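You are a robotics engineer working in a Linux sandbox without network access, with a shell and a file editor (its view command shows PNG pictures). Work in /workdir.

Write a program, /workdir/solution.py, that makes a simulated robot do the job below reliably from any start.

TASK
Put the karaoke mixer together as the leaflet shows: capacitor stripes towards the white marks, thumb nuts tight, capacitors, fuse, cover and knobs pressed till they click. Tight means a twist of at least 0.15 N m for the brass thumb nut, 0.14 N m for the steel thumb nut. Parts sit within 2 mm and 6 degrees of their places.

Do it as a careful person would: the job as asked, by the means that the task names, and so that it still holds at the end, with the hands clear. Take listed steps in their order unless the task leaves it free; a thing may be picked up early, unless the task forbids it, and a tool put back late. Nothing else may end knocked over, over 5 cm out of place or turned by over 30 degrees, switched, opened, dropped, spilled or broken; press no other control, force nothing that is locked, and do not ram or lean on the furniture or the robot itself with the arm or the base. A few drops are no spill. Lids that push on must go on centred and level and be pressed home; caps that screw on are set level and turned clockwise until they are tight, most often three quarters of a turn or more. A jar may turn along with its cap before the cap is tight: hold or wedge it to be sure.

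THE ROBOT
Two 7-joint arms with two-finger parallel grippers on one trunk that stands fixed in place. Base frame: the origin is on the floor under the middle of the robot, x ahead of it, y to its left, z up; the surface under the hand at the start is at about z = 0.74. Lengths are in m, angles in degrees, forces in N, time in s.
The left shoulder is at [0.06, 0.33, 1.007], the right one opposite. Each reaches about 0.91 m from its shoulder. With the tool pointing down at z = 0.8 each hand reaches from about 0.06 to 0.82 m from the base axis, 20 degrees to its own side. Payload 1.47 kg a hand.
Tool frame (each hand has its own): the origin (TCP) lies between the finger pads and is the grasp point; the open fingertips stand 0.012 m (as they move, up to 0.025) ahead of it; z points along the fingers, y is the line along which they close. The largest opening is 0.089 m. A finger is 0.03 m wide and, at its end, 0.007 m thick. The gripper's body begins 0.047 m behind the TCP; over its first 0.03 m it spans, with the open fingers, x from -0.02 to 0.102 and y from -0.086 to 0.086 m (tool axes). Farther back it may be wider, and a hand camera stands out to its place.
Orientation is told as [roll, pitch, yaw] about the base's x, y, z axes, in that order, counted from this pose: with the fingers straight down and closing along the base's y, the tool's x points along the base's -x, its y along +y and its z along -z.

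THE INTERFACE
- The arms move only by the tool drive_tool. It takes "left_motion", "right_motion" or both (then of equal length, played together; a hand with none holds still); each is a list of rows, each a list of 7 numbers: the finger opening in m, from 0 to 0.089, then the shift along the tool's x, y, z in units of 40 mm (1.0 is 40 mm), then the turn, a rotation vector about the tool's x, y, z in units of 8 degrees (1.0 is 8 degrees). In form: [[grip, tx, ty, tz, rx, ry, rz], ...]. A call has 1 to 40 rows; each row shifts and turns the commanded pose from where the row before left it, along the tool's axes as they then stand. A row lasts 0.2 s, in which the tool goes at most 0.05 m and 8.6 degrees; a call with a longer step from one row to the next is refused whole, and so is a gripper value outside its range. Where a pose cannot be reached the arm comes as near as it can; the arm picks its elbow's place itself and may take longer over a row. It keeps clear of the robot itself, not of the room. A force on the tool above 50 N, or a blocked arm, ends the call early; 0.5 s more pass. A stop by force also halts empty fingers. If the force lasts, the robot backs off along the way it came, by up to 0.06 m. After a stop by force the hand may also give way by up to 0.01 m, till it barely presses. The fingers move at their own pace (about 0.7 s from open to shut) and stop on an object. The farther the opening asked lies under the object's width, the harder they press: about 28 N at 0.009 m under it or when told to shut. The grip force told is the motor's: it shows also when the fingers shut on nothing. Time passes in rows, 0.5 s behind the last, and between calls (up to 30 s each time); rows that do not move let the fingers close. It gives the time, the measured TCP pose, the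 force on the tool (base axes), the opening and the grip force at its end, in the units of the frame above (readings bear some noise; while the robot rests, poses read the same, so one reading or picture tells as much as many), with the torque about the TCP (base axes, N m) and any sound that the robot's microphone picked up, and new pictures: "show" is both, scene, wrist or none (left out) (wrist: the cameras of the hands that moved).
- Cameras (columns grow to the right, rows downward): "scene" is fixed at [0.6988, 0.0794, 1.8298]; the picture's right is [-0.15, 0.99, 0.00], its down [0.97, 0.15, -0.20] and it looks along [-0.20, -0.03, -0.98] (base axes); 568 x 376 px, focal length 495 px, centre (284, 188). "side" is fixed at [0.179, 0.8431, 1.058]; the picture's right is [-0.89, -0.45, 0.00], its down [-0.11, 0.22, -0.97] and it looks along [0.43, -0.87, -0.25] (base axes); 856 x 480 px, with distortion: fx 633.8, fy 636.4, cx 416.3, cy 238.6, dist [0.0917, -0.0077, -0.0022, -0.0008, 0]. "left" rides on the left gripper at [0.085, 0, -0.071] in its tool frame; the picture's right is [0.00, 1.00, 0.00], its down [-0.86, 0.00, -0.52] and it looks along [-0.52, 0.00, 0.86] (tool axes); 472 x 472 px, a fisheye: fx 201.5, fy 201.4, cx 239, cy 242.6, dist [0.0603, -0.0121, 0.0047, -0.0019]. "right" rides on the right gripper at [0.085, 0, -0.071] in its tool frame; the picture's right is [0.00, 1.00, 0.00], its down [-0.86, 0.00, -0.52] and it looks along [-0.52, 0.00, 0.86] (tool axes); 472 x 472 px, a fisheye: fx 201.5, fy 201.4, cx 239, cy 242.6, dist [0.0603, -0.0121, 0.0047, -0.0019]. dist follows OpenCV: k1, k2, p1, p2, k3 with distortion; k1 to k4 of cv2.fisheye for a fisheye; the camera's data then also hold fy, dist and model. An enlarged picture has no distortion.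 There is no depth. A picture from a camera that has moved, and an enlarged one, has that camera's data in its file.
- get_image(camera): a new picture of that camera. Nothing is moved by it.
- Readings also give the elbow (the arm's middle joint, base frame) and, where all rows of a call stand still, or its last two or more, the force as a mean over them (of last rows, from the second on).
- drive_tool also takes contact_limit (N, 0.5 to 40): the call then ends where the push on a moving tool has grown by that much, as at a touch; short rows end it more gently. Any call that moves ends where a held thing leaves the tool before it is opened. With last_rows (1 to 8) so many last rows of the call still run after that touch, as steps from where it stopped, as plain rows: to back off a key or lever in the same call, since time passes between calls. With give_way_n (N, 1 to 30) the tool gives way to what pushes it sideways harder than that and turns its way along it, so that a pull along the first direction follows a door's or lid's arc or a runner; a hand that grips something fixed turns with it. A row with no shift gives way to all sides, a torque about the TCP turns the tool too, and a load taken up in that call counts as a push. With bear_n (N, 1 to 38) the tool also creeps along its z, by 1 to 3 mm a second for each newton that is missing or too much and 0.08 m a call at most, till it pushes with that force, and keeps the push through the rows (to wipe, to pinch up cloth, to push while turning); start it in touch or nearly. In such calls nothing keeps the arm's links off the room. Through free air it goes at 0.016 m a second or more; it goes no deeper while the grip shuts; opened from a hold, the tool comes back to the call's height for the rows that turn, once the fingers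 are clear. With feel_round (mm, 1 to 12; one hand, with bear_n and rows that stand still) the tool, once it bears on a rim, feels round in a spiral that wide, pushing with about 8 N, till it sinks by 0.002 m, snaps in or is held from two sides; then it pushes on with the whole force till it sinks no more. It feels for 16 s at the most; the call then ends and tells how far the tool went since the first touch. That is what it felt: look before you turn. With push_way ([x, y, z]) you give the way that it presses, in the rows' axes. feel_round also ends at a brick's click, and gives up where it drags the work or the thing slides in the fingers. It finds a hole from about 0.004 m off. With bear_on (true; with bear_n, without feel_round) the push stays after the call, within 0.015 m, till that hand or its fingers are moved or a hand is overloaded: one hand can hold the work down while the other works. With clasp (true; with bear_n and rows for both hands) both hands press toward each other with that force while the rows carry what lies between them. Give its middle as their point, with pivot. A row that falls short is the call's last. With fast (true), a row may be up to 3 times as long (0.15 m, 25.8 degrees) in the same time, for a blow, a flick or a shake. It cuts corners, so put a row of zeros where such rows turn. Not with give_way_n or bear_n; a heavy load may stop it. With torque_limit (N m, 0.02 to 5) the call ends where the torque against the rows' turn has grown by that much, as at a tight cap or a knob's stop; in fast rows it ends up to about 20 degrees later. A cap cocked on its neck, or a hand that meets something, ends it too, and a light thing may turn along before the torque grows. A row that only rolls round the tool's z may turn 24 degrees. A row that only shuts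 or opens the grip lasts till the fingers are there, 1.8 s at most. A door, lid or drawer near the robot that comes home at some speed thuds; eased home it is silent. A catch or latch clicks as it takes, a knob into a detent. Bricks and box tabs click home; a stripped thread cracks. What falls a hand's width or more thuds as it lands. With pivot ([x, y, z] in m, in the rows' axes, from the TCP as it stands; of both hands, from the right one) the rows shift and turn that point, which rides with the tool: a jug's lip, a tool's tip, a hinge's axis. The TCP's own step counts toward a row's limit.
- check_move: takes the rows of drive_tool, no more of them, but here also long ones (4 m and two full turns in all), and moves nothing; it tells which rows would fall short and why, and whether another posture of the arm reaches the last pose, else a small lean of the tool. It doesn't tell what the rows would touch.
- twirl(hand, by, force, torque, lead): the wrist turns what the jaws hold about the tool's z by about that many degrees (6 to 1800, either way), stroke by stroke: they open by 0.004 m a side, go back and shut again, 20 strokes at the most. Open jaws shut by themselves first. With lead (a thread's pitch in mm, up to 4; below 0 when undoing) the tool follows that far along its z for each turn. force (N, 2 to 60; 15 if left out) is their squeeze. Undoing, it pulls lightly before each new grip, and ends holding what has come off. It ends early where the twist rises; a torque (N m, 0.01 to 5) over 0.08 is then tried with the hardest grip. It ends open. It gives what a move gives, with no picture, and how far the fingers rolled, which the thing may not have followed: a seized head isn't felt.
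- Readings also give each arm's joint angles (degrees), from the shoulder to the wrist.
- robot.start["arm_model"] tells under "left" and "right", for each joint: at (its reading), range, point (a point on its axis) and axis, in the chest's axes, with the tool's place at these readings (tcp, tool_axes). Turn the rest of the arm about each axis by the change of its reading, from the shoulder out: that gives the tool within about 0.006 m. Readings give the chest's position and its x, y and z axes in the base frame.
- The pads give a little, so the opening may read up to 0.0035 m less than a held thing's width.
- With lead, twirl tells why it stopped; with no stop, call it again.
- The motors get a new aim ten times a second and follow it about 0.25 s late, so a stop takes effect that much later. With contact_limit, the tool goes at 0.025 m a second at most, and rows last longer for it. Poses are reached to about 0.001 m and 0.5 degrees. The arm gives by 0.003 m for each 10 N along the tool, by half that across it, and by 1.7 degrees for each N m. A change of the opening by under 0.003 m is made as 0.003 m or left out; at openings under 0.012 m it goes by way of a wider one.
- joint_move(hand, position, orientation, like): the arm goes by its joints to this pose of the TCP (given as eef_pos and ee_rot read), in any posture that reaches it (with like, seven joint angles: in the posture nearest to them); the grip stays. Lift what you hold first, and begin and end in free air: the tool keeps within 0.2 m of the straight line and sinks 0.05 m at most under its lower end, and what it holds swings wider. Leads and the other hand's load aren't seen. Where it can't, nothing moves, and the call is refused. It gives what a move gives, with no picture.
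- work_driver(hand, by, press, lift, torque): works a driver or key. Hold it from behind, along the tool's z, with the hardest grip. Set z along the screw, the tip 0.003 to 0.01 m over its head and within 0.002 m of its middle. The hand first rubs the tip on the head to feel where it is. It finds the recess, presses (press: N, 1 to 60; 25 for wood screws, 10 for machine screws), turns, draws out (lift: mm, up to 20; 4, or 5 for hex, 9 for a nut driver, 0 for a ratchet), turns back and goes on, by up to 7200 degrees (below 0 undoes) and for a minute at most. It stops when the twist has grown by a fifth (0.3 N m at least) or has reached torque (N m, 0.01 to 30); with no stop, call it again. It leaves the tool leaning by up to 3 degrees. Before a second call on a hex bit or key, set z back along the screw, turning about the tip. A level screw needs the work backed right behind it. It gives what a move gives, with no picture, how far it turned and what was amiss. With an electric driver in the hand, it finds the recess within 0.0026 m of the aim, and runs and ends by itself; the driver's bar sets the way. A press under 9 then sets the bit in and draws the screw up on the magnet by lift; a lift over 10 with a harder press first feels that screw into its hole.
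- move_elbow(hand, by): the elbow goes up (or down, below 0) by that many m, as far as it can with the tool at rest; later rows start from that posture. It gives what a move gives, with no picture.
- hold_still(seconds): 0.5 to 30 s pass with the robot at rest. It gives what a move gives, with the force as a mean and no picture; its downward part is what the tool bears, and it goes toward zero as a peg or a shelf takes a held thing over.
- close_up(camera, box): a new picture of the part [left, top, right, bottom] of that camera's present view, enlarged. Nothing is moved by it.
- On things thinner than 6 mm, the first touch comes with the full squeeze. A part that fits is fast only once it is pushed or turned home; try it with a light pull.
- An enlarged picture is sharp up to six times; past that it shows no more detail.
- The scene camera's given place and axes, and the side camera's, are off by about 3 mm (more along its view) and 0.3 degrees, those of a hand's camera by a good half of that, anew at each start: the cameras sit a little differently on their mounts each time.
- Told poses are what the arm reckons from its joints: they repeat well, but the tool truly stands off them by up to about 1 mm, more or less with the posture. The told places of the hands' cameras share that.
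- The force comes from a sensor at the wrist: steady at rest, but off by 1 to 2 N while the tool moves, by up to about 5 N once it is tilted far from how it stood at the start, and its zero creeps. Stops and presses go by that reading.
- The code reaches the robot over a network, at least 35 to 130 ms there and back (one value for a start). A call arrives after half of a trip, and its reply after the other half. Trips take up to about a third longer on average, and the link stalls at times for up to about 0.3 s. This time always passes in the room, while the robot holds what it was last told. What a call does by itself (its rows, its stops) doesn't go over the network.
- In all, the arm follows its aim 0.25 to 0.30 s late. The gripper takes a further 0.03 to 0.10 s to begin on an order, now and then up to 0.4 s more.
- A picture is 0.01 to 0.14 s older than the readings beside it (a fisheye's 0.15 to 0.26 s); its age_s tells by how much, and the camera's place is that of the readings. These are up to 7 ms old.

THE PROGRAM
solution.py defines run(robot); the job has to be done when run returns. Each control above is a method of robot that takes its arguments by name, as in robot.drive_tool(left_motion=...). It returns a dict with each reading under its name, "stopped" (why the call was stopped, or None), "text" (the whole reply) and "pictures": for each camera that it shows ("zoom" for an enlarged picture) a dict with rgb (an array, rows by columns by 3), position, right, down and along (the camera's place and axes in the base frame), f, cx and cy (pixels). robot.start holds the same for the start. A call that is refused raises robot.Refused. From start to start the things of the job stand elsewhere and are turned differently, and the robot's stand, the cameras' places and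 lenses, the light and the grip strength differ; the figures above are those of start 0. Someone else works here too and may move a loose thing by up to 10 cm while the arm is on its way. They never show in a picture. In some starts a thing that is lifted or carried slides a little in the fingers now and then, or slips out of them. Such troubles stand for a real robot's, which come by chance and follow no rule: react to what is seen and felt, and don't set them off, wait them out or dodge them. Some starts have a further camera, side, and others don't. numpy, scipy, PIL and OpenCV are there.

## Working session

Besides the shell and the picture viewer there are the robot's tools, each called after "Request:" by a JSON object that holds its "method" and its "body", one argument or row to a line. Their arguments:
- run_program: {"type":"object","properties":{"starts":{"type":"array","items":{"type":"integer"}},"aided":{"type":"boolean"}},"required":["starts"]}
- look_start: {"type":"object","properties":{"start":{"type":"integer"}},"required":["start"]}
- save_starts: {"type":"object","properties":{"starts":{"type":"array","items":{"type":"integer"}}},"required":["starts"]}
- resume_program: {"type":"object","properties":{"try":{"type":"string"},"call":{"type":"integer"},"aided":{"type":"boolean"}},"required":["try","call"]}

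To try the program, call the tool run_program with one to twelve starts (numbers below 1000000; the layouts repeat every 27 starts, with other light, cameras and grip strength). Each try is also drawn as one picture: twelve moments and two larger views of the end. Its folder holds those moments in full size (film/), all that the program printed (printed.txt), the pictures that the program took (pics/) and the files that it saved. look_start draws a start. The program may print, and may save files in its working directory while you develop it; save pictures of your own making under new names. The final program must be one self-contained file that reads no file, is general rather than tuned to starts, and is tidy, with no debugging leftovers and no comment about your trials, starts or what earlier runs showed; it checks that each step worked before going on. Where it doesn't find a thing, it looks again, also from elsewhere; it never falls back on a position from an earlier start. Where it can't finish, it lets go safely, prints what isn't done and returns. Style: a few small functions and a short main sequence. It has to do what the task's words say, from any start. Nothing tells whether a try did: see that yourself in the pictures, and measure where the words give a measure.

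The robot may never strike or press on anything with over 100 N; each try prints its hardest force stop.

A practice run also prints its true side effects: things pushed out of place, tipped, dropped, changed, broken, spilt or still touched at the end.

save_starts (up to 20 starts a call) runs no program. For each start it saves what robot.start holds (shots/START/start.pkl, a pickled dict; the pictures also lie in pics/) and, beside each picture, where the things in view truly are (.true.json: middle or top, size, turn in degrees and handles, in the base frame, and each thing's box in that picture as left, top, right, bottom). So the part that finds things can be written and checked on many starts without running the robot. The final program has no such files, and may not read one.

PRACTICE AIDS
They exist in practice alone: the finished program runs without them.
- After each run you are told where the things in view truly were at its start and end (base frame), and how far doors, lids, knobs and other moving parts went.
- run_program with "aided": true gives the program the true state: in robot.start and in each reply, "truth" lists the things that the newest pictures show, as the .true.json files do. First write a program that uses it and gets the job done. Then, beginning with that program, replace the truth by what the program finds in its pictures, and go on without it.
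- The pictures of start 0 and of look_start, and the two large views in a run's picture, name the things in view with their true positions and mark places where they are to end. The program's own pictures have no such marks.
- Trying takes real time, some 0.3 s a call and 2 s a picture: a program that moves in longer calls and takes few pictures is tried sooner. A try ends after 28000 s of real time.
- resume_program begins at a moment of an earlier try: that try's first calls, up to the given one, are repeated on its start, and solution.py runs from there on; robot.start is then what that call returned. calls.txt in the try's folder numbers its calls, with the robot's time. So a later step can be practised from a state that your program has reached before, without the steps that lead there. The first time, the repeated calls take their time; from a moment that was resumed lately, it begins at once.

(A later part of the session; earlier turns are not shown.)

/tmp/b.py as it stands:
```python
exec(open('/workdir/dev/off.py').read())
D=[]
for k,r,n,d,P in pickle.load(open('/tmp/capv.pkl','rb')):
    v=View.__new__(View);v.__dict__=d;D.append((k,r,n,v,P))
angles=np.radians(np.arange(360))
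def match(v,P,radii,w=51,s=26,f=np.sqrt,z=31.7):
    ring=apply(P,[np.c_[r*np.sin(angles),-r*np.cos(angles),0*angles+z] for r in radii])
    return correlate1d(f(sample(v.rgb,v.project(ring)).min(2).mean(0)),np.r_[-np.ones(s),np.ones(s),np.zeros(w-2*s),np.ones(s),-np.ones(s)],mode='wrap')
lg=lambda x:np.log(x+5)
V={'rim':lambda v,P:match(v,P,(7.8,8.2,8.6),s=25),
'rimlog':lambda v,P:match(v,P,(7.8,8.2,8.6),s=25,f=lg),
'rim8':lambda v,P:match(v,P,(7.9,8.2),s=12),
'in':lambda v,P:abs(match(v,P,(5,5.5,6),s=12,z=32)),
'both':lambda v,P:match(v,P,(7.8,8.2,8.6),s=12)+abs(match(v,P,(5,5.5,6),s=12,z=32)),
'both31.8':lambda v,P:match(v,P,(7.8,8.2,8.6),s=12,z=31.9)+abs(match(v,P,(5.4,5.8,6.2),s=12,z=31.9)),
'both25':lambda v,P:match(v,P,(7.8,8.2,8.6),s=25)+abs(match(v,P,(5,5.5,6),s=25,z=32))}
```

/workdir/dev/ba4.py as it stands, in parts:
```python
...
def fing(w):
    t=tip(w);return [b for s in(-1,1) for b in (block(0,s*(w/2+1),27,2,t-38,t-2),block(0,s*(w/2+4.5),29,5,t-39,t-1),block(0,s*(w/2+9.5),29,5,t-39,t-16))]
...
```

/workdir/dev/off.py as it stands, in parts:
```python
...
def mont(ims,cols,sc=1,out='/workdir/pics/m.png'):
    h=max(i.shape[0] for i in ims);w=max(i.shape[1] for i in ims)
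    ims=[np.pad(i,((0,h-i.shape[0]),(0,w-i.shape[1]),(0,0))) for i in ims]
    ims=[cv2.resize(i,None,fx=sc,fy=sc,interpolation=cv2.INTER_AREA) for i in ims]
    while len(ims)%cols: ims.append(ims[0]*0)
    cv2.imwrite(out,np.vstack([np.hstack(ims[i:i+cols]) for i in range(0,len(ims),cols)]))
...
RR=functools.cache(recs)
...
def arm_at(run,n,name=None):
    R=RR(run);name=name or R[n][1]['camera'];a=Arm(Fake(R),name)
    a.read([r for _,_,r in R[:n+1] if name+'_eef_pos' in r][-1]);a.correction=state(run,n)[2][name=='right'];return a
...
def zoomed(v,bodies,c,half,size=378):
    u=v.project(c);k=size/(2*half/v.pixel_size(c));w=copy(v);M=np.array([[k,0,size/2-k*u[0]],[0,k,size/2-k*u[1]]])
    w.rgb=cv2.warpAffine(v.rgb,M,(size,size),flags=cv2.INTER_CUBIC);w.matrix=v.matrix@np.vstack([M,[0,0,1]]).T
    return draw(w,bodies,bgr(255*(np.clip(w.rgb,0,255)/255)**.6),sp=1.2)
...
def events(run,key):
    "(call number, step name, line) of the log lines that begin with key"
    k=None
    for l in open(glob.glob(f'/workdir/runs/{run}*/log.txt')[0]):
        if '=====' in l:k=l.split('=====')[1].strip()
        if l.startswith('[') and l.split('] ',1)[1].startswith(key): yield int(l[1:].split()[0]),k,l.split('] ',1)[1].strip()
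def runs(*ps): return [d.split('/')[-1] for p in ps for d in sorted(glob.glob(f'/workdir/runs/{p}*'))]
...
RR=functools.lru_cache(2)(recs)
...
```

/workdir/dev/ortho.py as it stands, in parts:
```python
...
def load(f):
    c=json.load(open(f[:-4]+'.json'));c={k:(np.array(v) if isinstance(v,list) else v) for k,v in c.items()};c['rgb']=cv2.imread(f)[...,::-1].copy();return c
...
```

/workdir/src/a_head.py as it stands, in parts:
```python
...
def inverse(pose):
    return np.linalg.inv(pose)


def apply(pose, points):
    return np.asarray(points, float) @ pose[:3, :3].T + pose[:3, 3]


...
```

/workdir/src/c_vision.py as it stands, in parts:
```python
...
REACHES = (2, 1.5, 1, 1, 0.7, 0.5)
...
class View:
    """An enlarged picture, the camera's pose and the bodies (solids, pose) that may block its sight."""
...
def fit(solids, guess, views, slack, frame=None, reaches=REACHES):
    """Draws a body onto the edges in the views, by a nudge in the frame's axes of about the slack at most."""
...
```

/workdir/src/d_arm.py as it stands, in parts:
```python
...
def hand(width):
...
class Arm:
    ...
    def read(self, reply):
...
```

View /workdir/pics/m.png

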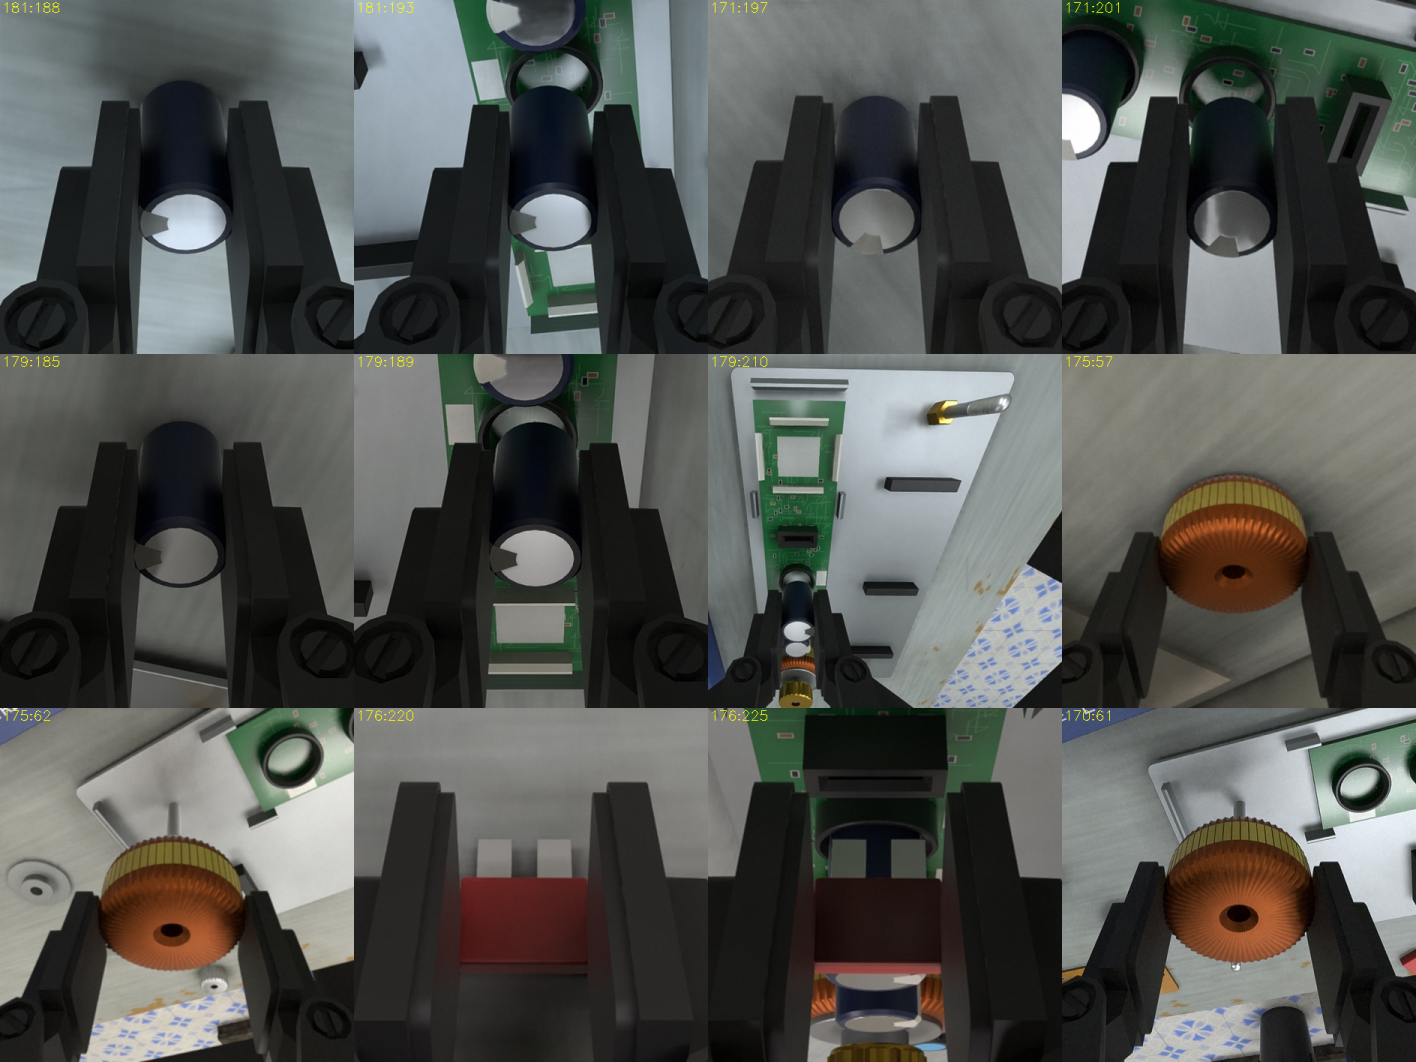

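```bash
cd /workdir && cat > /tmp/a.py <<'X'
exec(open('/workdir/dev/off.py').read())
D=[]
for run in runs('022','021','018'):
    R=RR(run)
    ev=[(n,k) for n,k,l in events(run,'at grip')] or [(n-1,k) for n,k,l in events(run,'in hand')]
    for n,k in ev:
        if k in('tone board','face plate','cover'):continue
        a=arm_at(run,n);D.append((run,n,k,a.name,a.pose,a.width,a.correction,R[n][2]['pictures']['zoom']))
pickle.dump(D,open('/tmp/fing.pkl','wb'));print(len(D))
X
python3 /tmp/a.py; cat > /tmp/f0.py <<'X'
exec(open('/workdir/dev/off.py').read())
D=pickle.load(open('/tmp/fing.pkl','rb'))
X
cat /tmp/f0.py - > /tmp/b.py <<'X'
ims=[]
for run,n,k,name,pose,w,C,p in [d for d in D if d[0][-3:] in('179','181') and d[2] in('clamp disc','transformer','black knob')][:6]:
    v=View(p,C,[]);S=hand(w);S=S[:3]+S[6:9]
    P=fit(S,pose,[v],(3,3,3,.001,.001,.001),pose,(2,2,*REACHES));print(run,n,k,(inverse(pose)@P)[:3,3])
    ims.append(zoomed(v,[(S,P)],apply(pose,(0,w/2,14)),22,440))
mont(ims,3)
X
python3 /tmp/b.py
```

```text
393
022_start179 56 transformer [-0.07 -0.4   1.85]
022_start179 78 clamp disc [-3.11 -0.22 -0.15]
022_start181 57 transformer [0.21 0.23 0.21]
022_start181 78 clamp disc [-3.77  0.18  3.34]
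022_start181 484 black knob [-0.65 -0.09  1.03]
022_start181 509 black knob [-3.11  0.38  1.18]
```

View /workdir/pics/m.png

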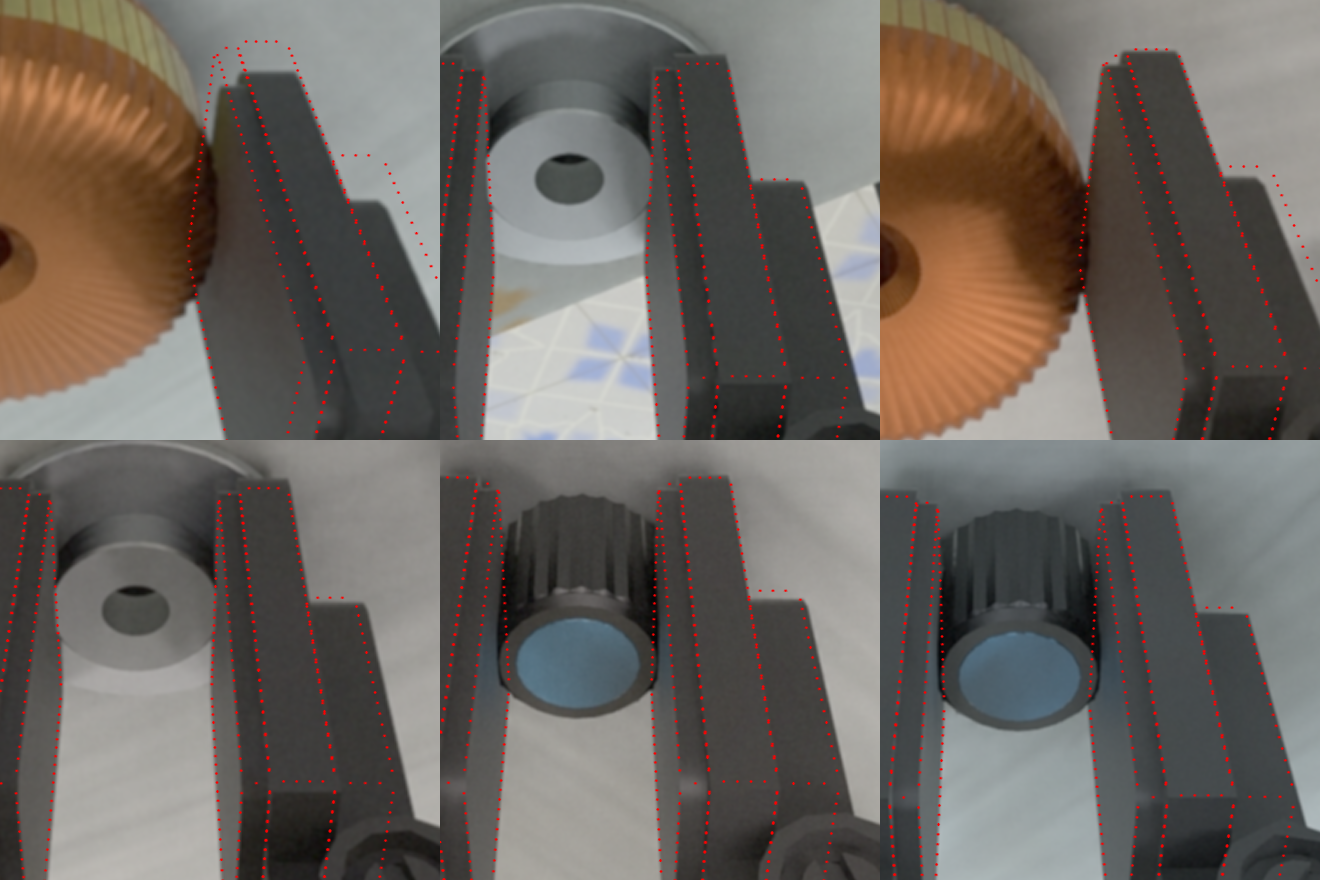

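```bash
cd /workdir && wc -l src/*.py && cat src/a_head.py src/b_parts.py
```

```text
  162 src/a_head.py
   90 src/b_parts.py
  297 src/c_vision.py
  153 src/d_arm.py
  151 src/e_world.py
   96 src/f_plan.py
  133 src/g_grasp.py
  287 src/h_steps.py
 1369 total
"""Puts the karaoke mixer together.

Every part is described by a few blocks and drums. The hand cameras find the parts by matching
the edges and colours of these shapes, on the bench, in the fingers and on the chassis.
Lengths are in mm, angles in degrees, and poses are 4 x 4 matrices in the base frame.
"""
from collections import defaultdict, namedtuple
from copy import copy
from dataclasses import dataclass, replace
from functools import cache
from itertools import islice, product

import cv2
import numpy as np
from scipy.ndimage import correlate1d
from scipy.spatial.transform import Rotation

BENCH = 740.0
UP = np.array([0.0, 0.0, 1.0])
CUBE = np.array([(x, y, z) for x in (-1, 1) for y in (-1, 1) for z in (-1, 1)], float)


class Setback(Exception):
    """A step did not work out; the text tells how."""


class DeadEnd(Setback):
    """A setback that another try will not mend."""


# ---------------------------------------------------------------- poses and shapes

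def shift(x=0.0, y=0.0, z=0.0):
    pose = np.eye(4)
    pose[:3, 3] = x, y, z
    return pose


def turn(x=0.0, y=0.0, z=0.0):
    pose = np.eye(4)
    pose[:3, :3] = cv2.Rodrigues(np.radians([x, y, z]))[0]
    return pose


def turn_of(pose):
    return Rotation.from_matrix(pose[:3, :3]).as_rotvec(degrees=True)


def inverse(pose):
    return np.linalg.inv(pose)


def apply(pose, points):
    return np.asarray(points, float) @ pose[:3, :3].T + pose[:3, 3]


def nudge(by):
    """A shift by by[:3] with a turn by by[3:]."""
    return shift(*by[:3]) @ turn(*by[3:])


def length(vectors):
    return np.linalg.norm(vectors, axis=-1)


def bearing(vector):
    return np.degrees(np.arctan2(vector[1], vector[0]))


def wrapped(angle):
    return (angle + 180) % 360 - 180


def near(pose, other, distance, angle):
    return length((pose - other)[:3, 3]) < distance and length(turn_of(inverse(pose) @ other)) < angle


Solid = namedtuple("Solid", "round middle half colour")


def block(x, y, width, depth, foot, top, colour=None):
    return Solid(False, (x, y, (foot + top) / 2), (width / 2, depth / 2, (top - foot) / 2), colour)


def drum(x, y, diameter, foot, top, colour=None):
    return block(x, y, diameter, diameter, foot, top, colour)._replace(round=True)


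def corners(solids):
    """The corners of the box around these solids."""
    middles, halves = np.array([solid[1:3] for solid in solids]).swapaxes(0, 1)
    return np.where(CUBE < 0, (middles - halves).min(0), (middles + halves).max(0))


def grid(reach, step):
    """Level shifts that fill a disc."""
    line = np.arange(-int(reach / step), int(reach / step) + 1) * step
    shifts = np.stack(np.meshgrid(line, line, [0.0]), -1).reshape(-1, 3)
    return shifts[length(shifts) < 1.1 * reach]


def line(solid, place, axis, spacing):
    count = int(2 * solid.half[axis] / spacing)
    ways = np.tile(np.eye(3)[axis], (count, 1))
    return np.hstack([solid.middle + (place + ways * np.linspace(-1, 1, count + 2)[1:-1, None]) * solid.half, ways])


@cache
def rims(solid, spacing):
    """Rows of a point and a direction along the edges of a solid."""
    levels = (1, -1) if solid.half[2] > 0.3 else (1,)
    if solid.round:
        angle = np.linspace(0, 2 * np.pi, max(12, int(6.3 * solid.half[0] / spacing)), endpoint=False)
        cos, sin = np.cos(angle), np.sin(angle)
        return np.vstack([np.c_[solid.middle + np.c_[cos, sin, 0 * cos + z] * solid.half, -sin, cos, 0 * cos] for z in levels])
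    lines = [((x, y, 0), 2) for x in (-1, 1) for y in (-1, 1)]
    lines += [each for side in (-1, 1) for z in levels for each in (((0, side, z), 0), ((side, 0, z), 1))]
    return np.vstack([line(solid, place, axis, spacing) for place, axis in lines])


def faces(solid, spacing):
    """Points on the faces of a block."""
    cube = np.stack(np.meshgrid(*[np.linspace(-1, 1, 2 + int(1.8 * half / spacing)) for half in solid.half]), -1)
    return solid.middle + cube[abs(cube).max(-1) == 1] * solid.half


def outline(solids, eye, spacing):
    """The edge points that a body turns to the eye, and the edges' directions."""
    edges = [rims(solid, spacing) for solid in solids]
    for solid in solids:
        away = (eye - solid.middle)[:2]
        if solid.round and solid.half[2] > spacing and length(away) > 1.5 * solid.half[0]:
            sides = np.radians(bearing(away)) + np.arccos(solid.half[0] / length(away)) * np.array([-1, 1])
            edges += [line(solid, (np.cos(side), np.sin(side), 0), 2, spacing) for side in sides]
    edges = np.vstack(edges)
    edges = edges[entries(solids, eye, edges[:, :3], -0.1).min(0) > 0.997]
    return edges[:, :3], edges[:, 3:]


def entries(solids, eye, points, grow=0.0):
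    """How far along each ray from the eye to a point (0 to 1) it enters each solid; inf if never."""
    start = np.float32(eye - [solid.middle for solid in solids]).T[..., None]
    half = np.maximum(np.float32([solid.half for solid in solids]) + grow, 1e-3).T[..., None]
    ray = np.float32(points - eye + 1e-6).T.copy()[:, None]
    middle, spread = -start / ray, half / abs(ray)
    enter, leave = (middle - spread).max(0), (middle + spread).min(0)
    drums = np.array([solid.round for solid in solids])
    (x, y, _), square = start[:, drums], ray[0] ** 2 + ray[1] ** 2
    nearest = -(ray[0] * x + ray[1] * y) / square
    chord = half[0, drums] ** 2 * square - (ray[0] * y - ray[1] * x) ** 2
    chord = np.sign(chord) * np.sqrt(abs(chord)) / square
    enter[drums], leave[drums] = np.maximum(enter[drums], nearest - chord), np.minimum(leave[drums], nearest + chord)
    return np.where((enter <= leave) & (enter > 0), enter, np.inf)


def in_sight(bodies, eye, points):
    """Which points no body (solids, pose) hides from the eye."""
    clear = np.ones(len(points), bool)
    for solids, pose in bodies:
        back = inverse(pose)
        clear &= entries(solids, apply(back, eye), apply(back, points), 1.0).min(0) > 0.997
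    return clear


# ---------------------------------------------------------------- the kit

@dataclass(eq=False)
class Kind:
    name: str
    mark: str                    # the colour that gives it away
    solids: list
    symmetry: int                # how many turns about z look alike; 0 for all
    spans: tuple = (None, None)  # width between the fingers when they close along x, along y
    grip: tuple = (0, 0, 0)      # where the fingertips go
    sure: float = 0.48           # the least agreement with a picture from close by


POTS = (-20, 8, 36, 69)
CHASSIS = Kind("chassis", "green", [
    block(0, 0, 233.6, 127.6, 4.5, 6.7, "pale"), block(30, 33, 151, 42.8, 8.7, 10.4, "green"),
    block(82, 33, 18.2, 21.3, 10.4, 10.6, "pale"), block(41, 33, 10, 22.8, 10.5, 20.6, "black"),
    drum(-81, 33, 6, 7, 46.2), drum(-81, 33, 4, 47.5, 47.6),
    *[block(x, 16, 12.2, 7, 10.4, 10.6, "pale") for x in (-26, 8)],
    *[drum(x, 33, 23.9, 10.5, 17.8) for x in (-26, 8)],
    *[block(x, -33, 6, 35.9, 7, 15.9, "black") for x in (-70, 0, 70)],
    *[drum(x, -33, 9, 7, 15.9) for x in (-101, 101)], *[drum(x, -33, 4.9, 16, 44.4) for x in (-101, 101)],
    *[block(82 + x, 33, 2.5, 26.4, 10.5, 15.5, "pale") for x in (-14.7, 14.7)],
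    *[block(82, 33 + y, 20.4, 2.5, 10.5, 15.5, "pale") for y in (-18.7, 18.7)],
    *[block(x, 33, 2.5, 40, 7, 18) for x in (-110.5, 110.5)],
    *[block(x, 33 + y, 14, 2.5, 7, 18) for x in (-47, 59) for y in (-24.5, 24.5)]], 1, (6, None), (0, -33, 8))
TRANSFORMER = Kind("transformer", "orange", [
    drum(0, 0, 47.8, 4.6, 19.7, "orange"), drum(0, 0, 12, 0, 23.9)], 0, (48, 48), (0, 0, 12))
DISC = Kind("clamp disc", "black", [
    drum(0, 0, 35.3, 0, 2, "pale"), drum(0, 0, 17.7, 2, 7, "pale"), drum(0, 0, 7, 7, 7.1, "black")],
    0, (18, 18), (0, 0, 0.3), sure=0.66)
BRASS_NUT = Kind("brass thumb nut", "brass", [
    drum(0, 0, 24.4, 0, 11, "brass"), drum(0, 0, 6.6, 11, 11.1, "black")], 0, (25, 25), (0, 0, 1.5))
STEEL_NUT = Kind("steel thumb nut", "black", [
    drum(0, 0, 19.2, 0, 11, "pale"), drum(0, 0, 5.7, 11, 11.1, "black")], 0, (20, 20), (0, 0, 1.5))
CAPACITOR = Kind("capacitor", "black", [
    drum(0, 0, 18, 0.3, 31.2, "black"), drum(0, 0, 14, 31.9, 32, "pale")], 0, (18, 18), (0, 0, 14))
FUSE = Kind("fuse", "red", [
    block(0, 0, 5.5, 18.8, 7, 20, "red"), *[block(0, y, 0.8, 5.2, 0, 7, "pale") for y in (-4.6, 4.6)]],
    2, (5.6, 19), (0, 0, 9))
HEAT_SINK = Kind("heat sink", "black", [
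    block(0, 0, 25.9, 33.9, 0.3, 3, "black"), *[block(0, y, 25.8, 1.8, 3, 36, "black") for y in np.linspace(-16, 16, 7)]],
    2, (26, 34), (0, 0, 14))
BOARD = Kind("tone board", "tan", [
    block(0, 0, 213.9, 42, 1.5, 2, "tan"), *[drum(x, 0, 6, 0, 2.1) for x in (-101, 101)],
    *[block(x, 0, 15.6, 15.7, 2.2, 13, "green") for x in POTS], *[drum(x, 0, 6, 13, 27.7) for x in POTS],
    *[block(-62, y, 31.5, 2.6, 2, 6.6, "black") for y in (-13.8, 13.8)],
    *[block(-62 + x, 0, 2.6, 17.5, 2, 6.6, "black") for x in (-23.8, 23.8)]], 1, (None, 16), (8, 0, 3))
RADIO = Kind("radio module", "red", [
    block(0, 0, 43.4, 23.6, 0.3, 16.7, "black"), block(-6.9, 3.6, 23.7, 9.7, 17, 17.1, "red"),
    block(13.1, 4.1, 11.5, 5.5, 17, 17.1), *[block(x, -6, 6.6, 4.7, 17, 17.1, "pale") for x in (-14.7, -4.9, 4.9, 14.7)]],
    1, (44, 24), (0, 0, 6.5))
FACE_PLATE = Kind("face plate", "blue", [
    block(0, 0, 229.6, 57.5, 0, 26.8, "blue"), block(-62, 0, 47, 27, 26.9, 27, "other"),
    *[drum(x, 0, 8.9, 26.9, 27) for x in POTS], *[drum(x, 0, 5.7, 26.9, 27) for x in (-101, 101)]],
    1, (None, 58), (0, 0, 12))
KNOB = Kind("black knob", "cyan", [
    drum(0, 0, 17.5, 0.4, 14.5, "black"), drum(0, 0, 12, 15.9, 16, "cyan")], 0, (17, 17), (0, 0, 3))
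BIG_KNOB = Kind("silver knob", "cyan", [
    drum(0, 0, 25.3, 0.4, 14.5, "pale"), drum(0, 0, 19.9, 15.9, 16, "cyan")], 0, (25, 25), (0, 0, 3))
COVER = Kind("cover", "black", [
    block(0, 0, 229.5, 57.7, 0, 47.7, "black"),
    *[block(side * x, 0, 2.9, 33.8, 47.9, 48) for side in (-1, 1) for x in range(60, 101, 8)]],
    2, (None, 58), (0, 0, 33))
LEAFLET = Kind("leaflet", "blue", [
    block(0, 50.5, 420, 95, -0.1, 0, "pale"), block(120, 28, 124, 32, 0.3, 0.4, "blue"),
    block(120, 67, 124, 32, 0.3, 0.4, "black"), block(-40, 52.5, 160, 91, 0.1, 0.2),
    block(-160, 52.5, 80, 91, 0.1, 0.2)], 1)

# The leaflet with its prop; the wall behind it and the drop before the bench.
SHEET = [block(0, y, 420, 8, -90, 0) for y in range(4, 316, 8)]
ROOM = [block(0, 325, 2400, 400, 0, 900), block(0, -560, 2400, 400, -9, 0.01)]

Step = namedtuple("Step", "kind seat entry turns lean force torque", defaults=(0, 0))
STEPS = [  # seat on the chassis, height at which the part may first touch, turns that fit, most lean of the hand
    Step(TRANSFORMER, (-81, 33, 7), 48, 24, 17),
    Step(DISC, (-81, 33, 31), 48, 24, 17),
    Step(BRASS_NUT, (-81, 33, 38), 48, 24, 0.5, torque=0.22),
    *[Step(CAPACITOR, (x, 33, 10.6), 19, 1, 10, force=26) for x in (-26, 8)],
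    Step(FUSE, (41, 33, 13.6), 21, 2, 37, force=26),
    Step(HEAT_SINK, (82, 33, 10.6), 16, 2, 17),
    Step(BOARD, (0, -33, 16), 45, 1, 10),
    Step(RADIO, (-62, -33, 18), 23, 1, 17),
    Step(FACE_PLATE, (0, -33, 7), 45, 1, 10),
    *[Step(STEEL_NUT, (x, -33, 34), 45, 24, 0.5, torque=0.21) for x in (-101, 101)],
    Step(BIG_KNOB, (POTS[3], -33, 35.8), 44, 24, 10, force=26),
    *[Step(KNOB, (x, -33, 35.8), 44, 24, 10, force=26) for x in POTS[:3]],
    Step(COVER, (0, 33, 9), 52, 2, 10, force=26)]
```

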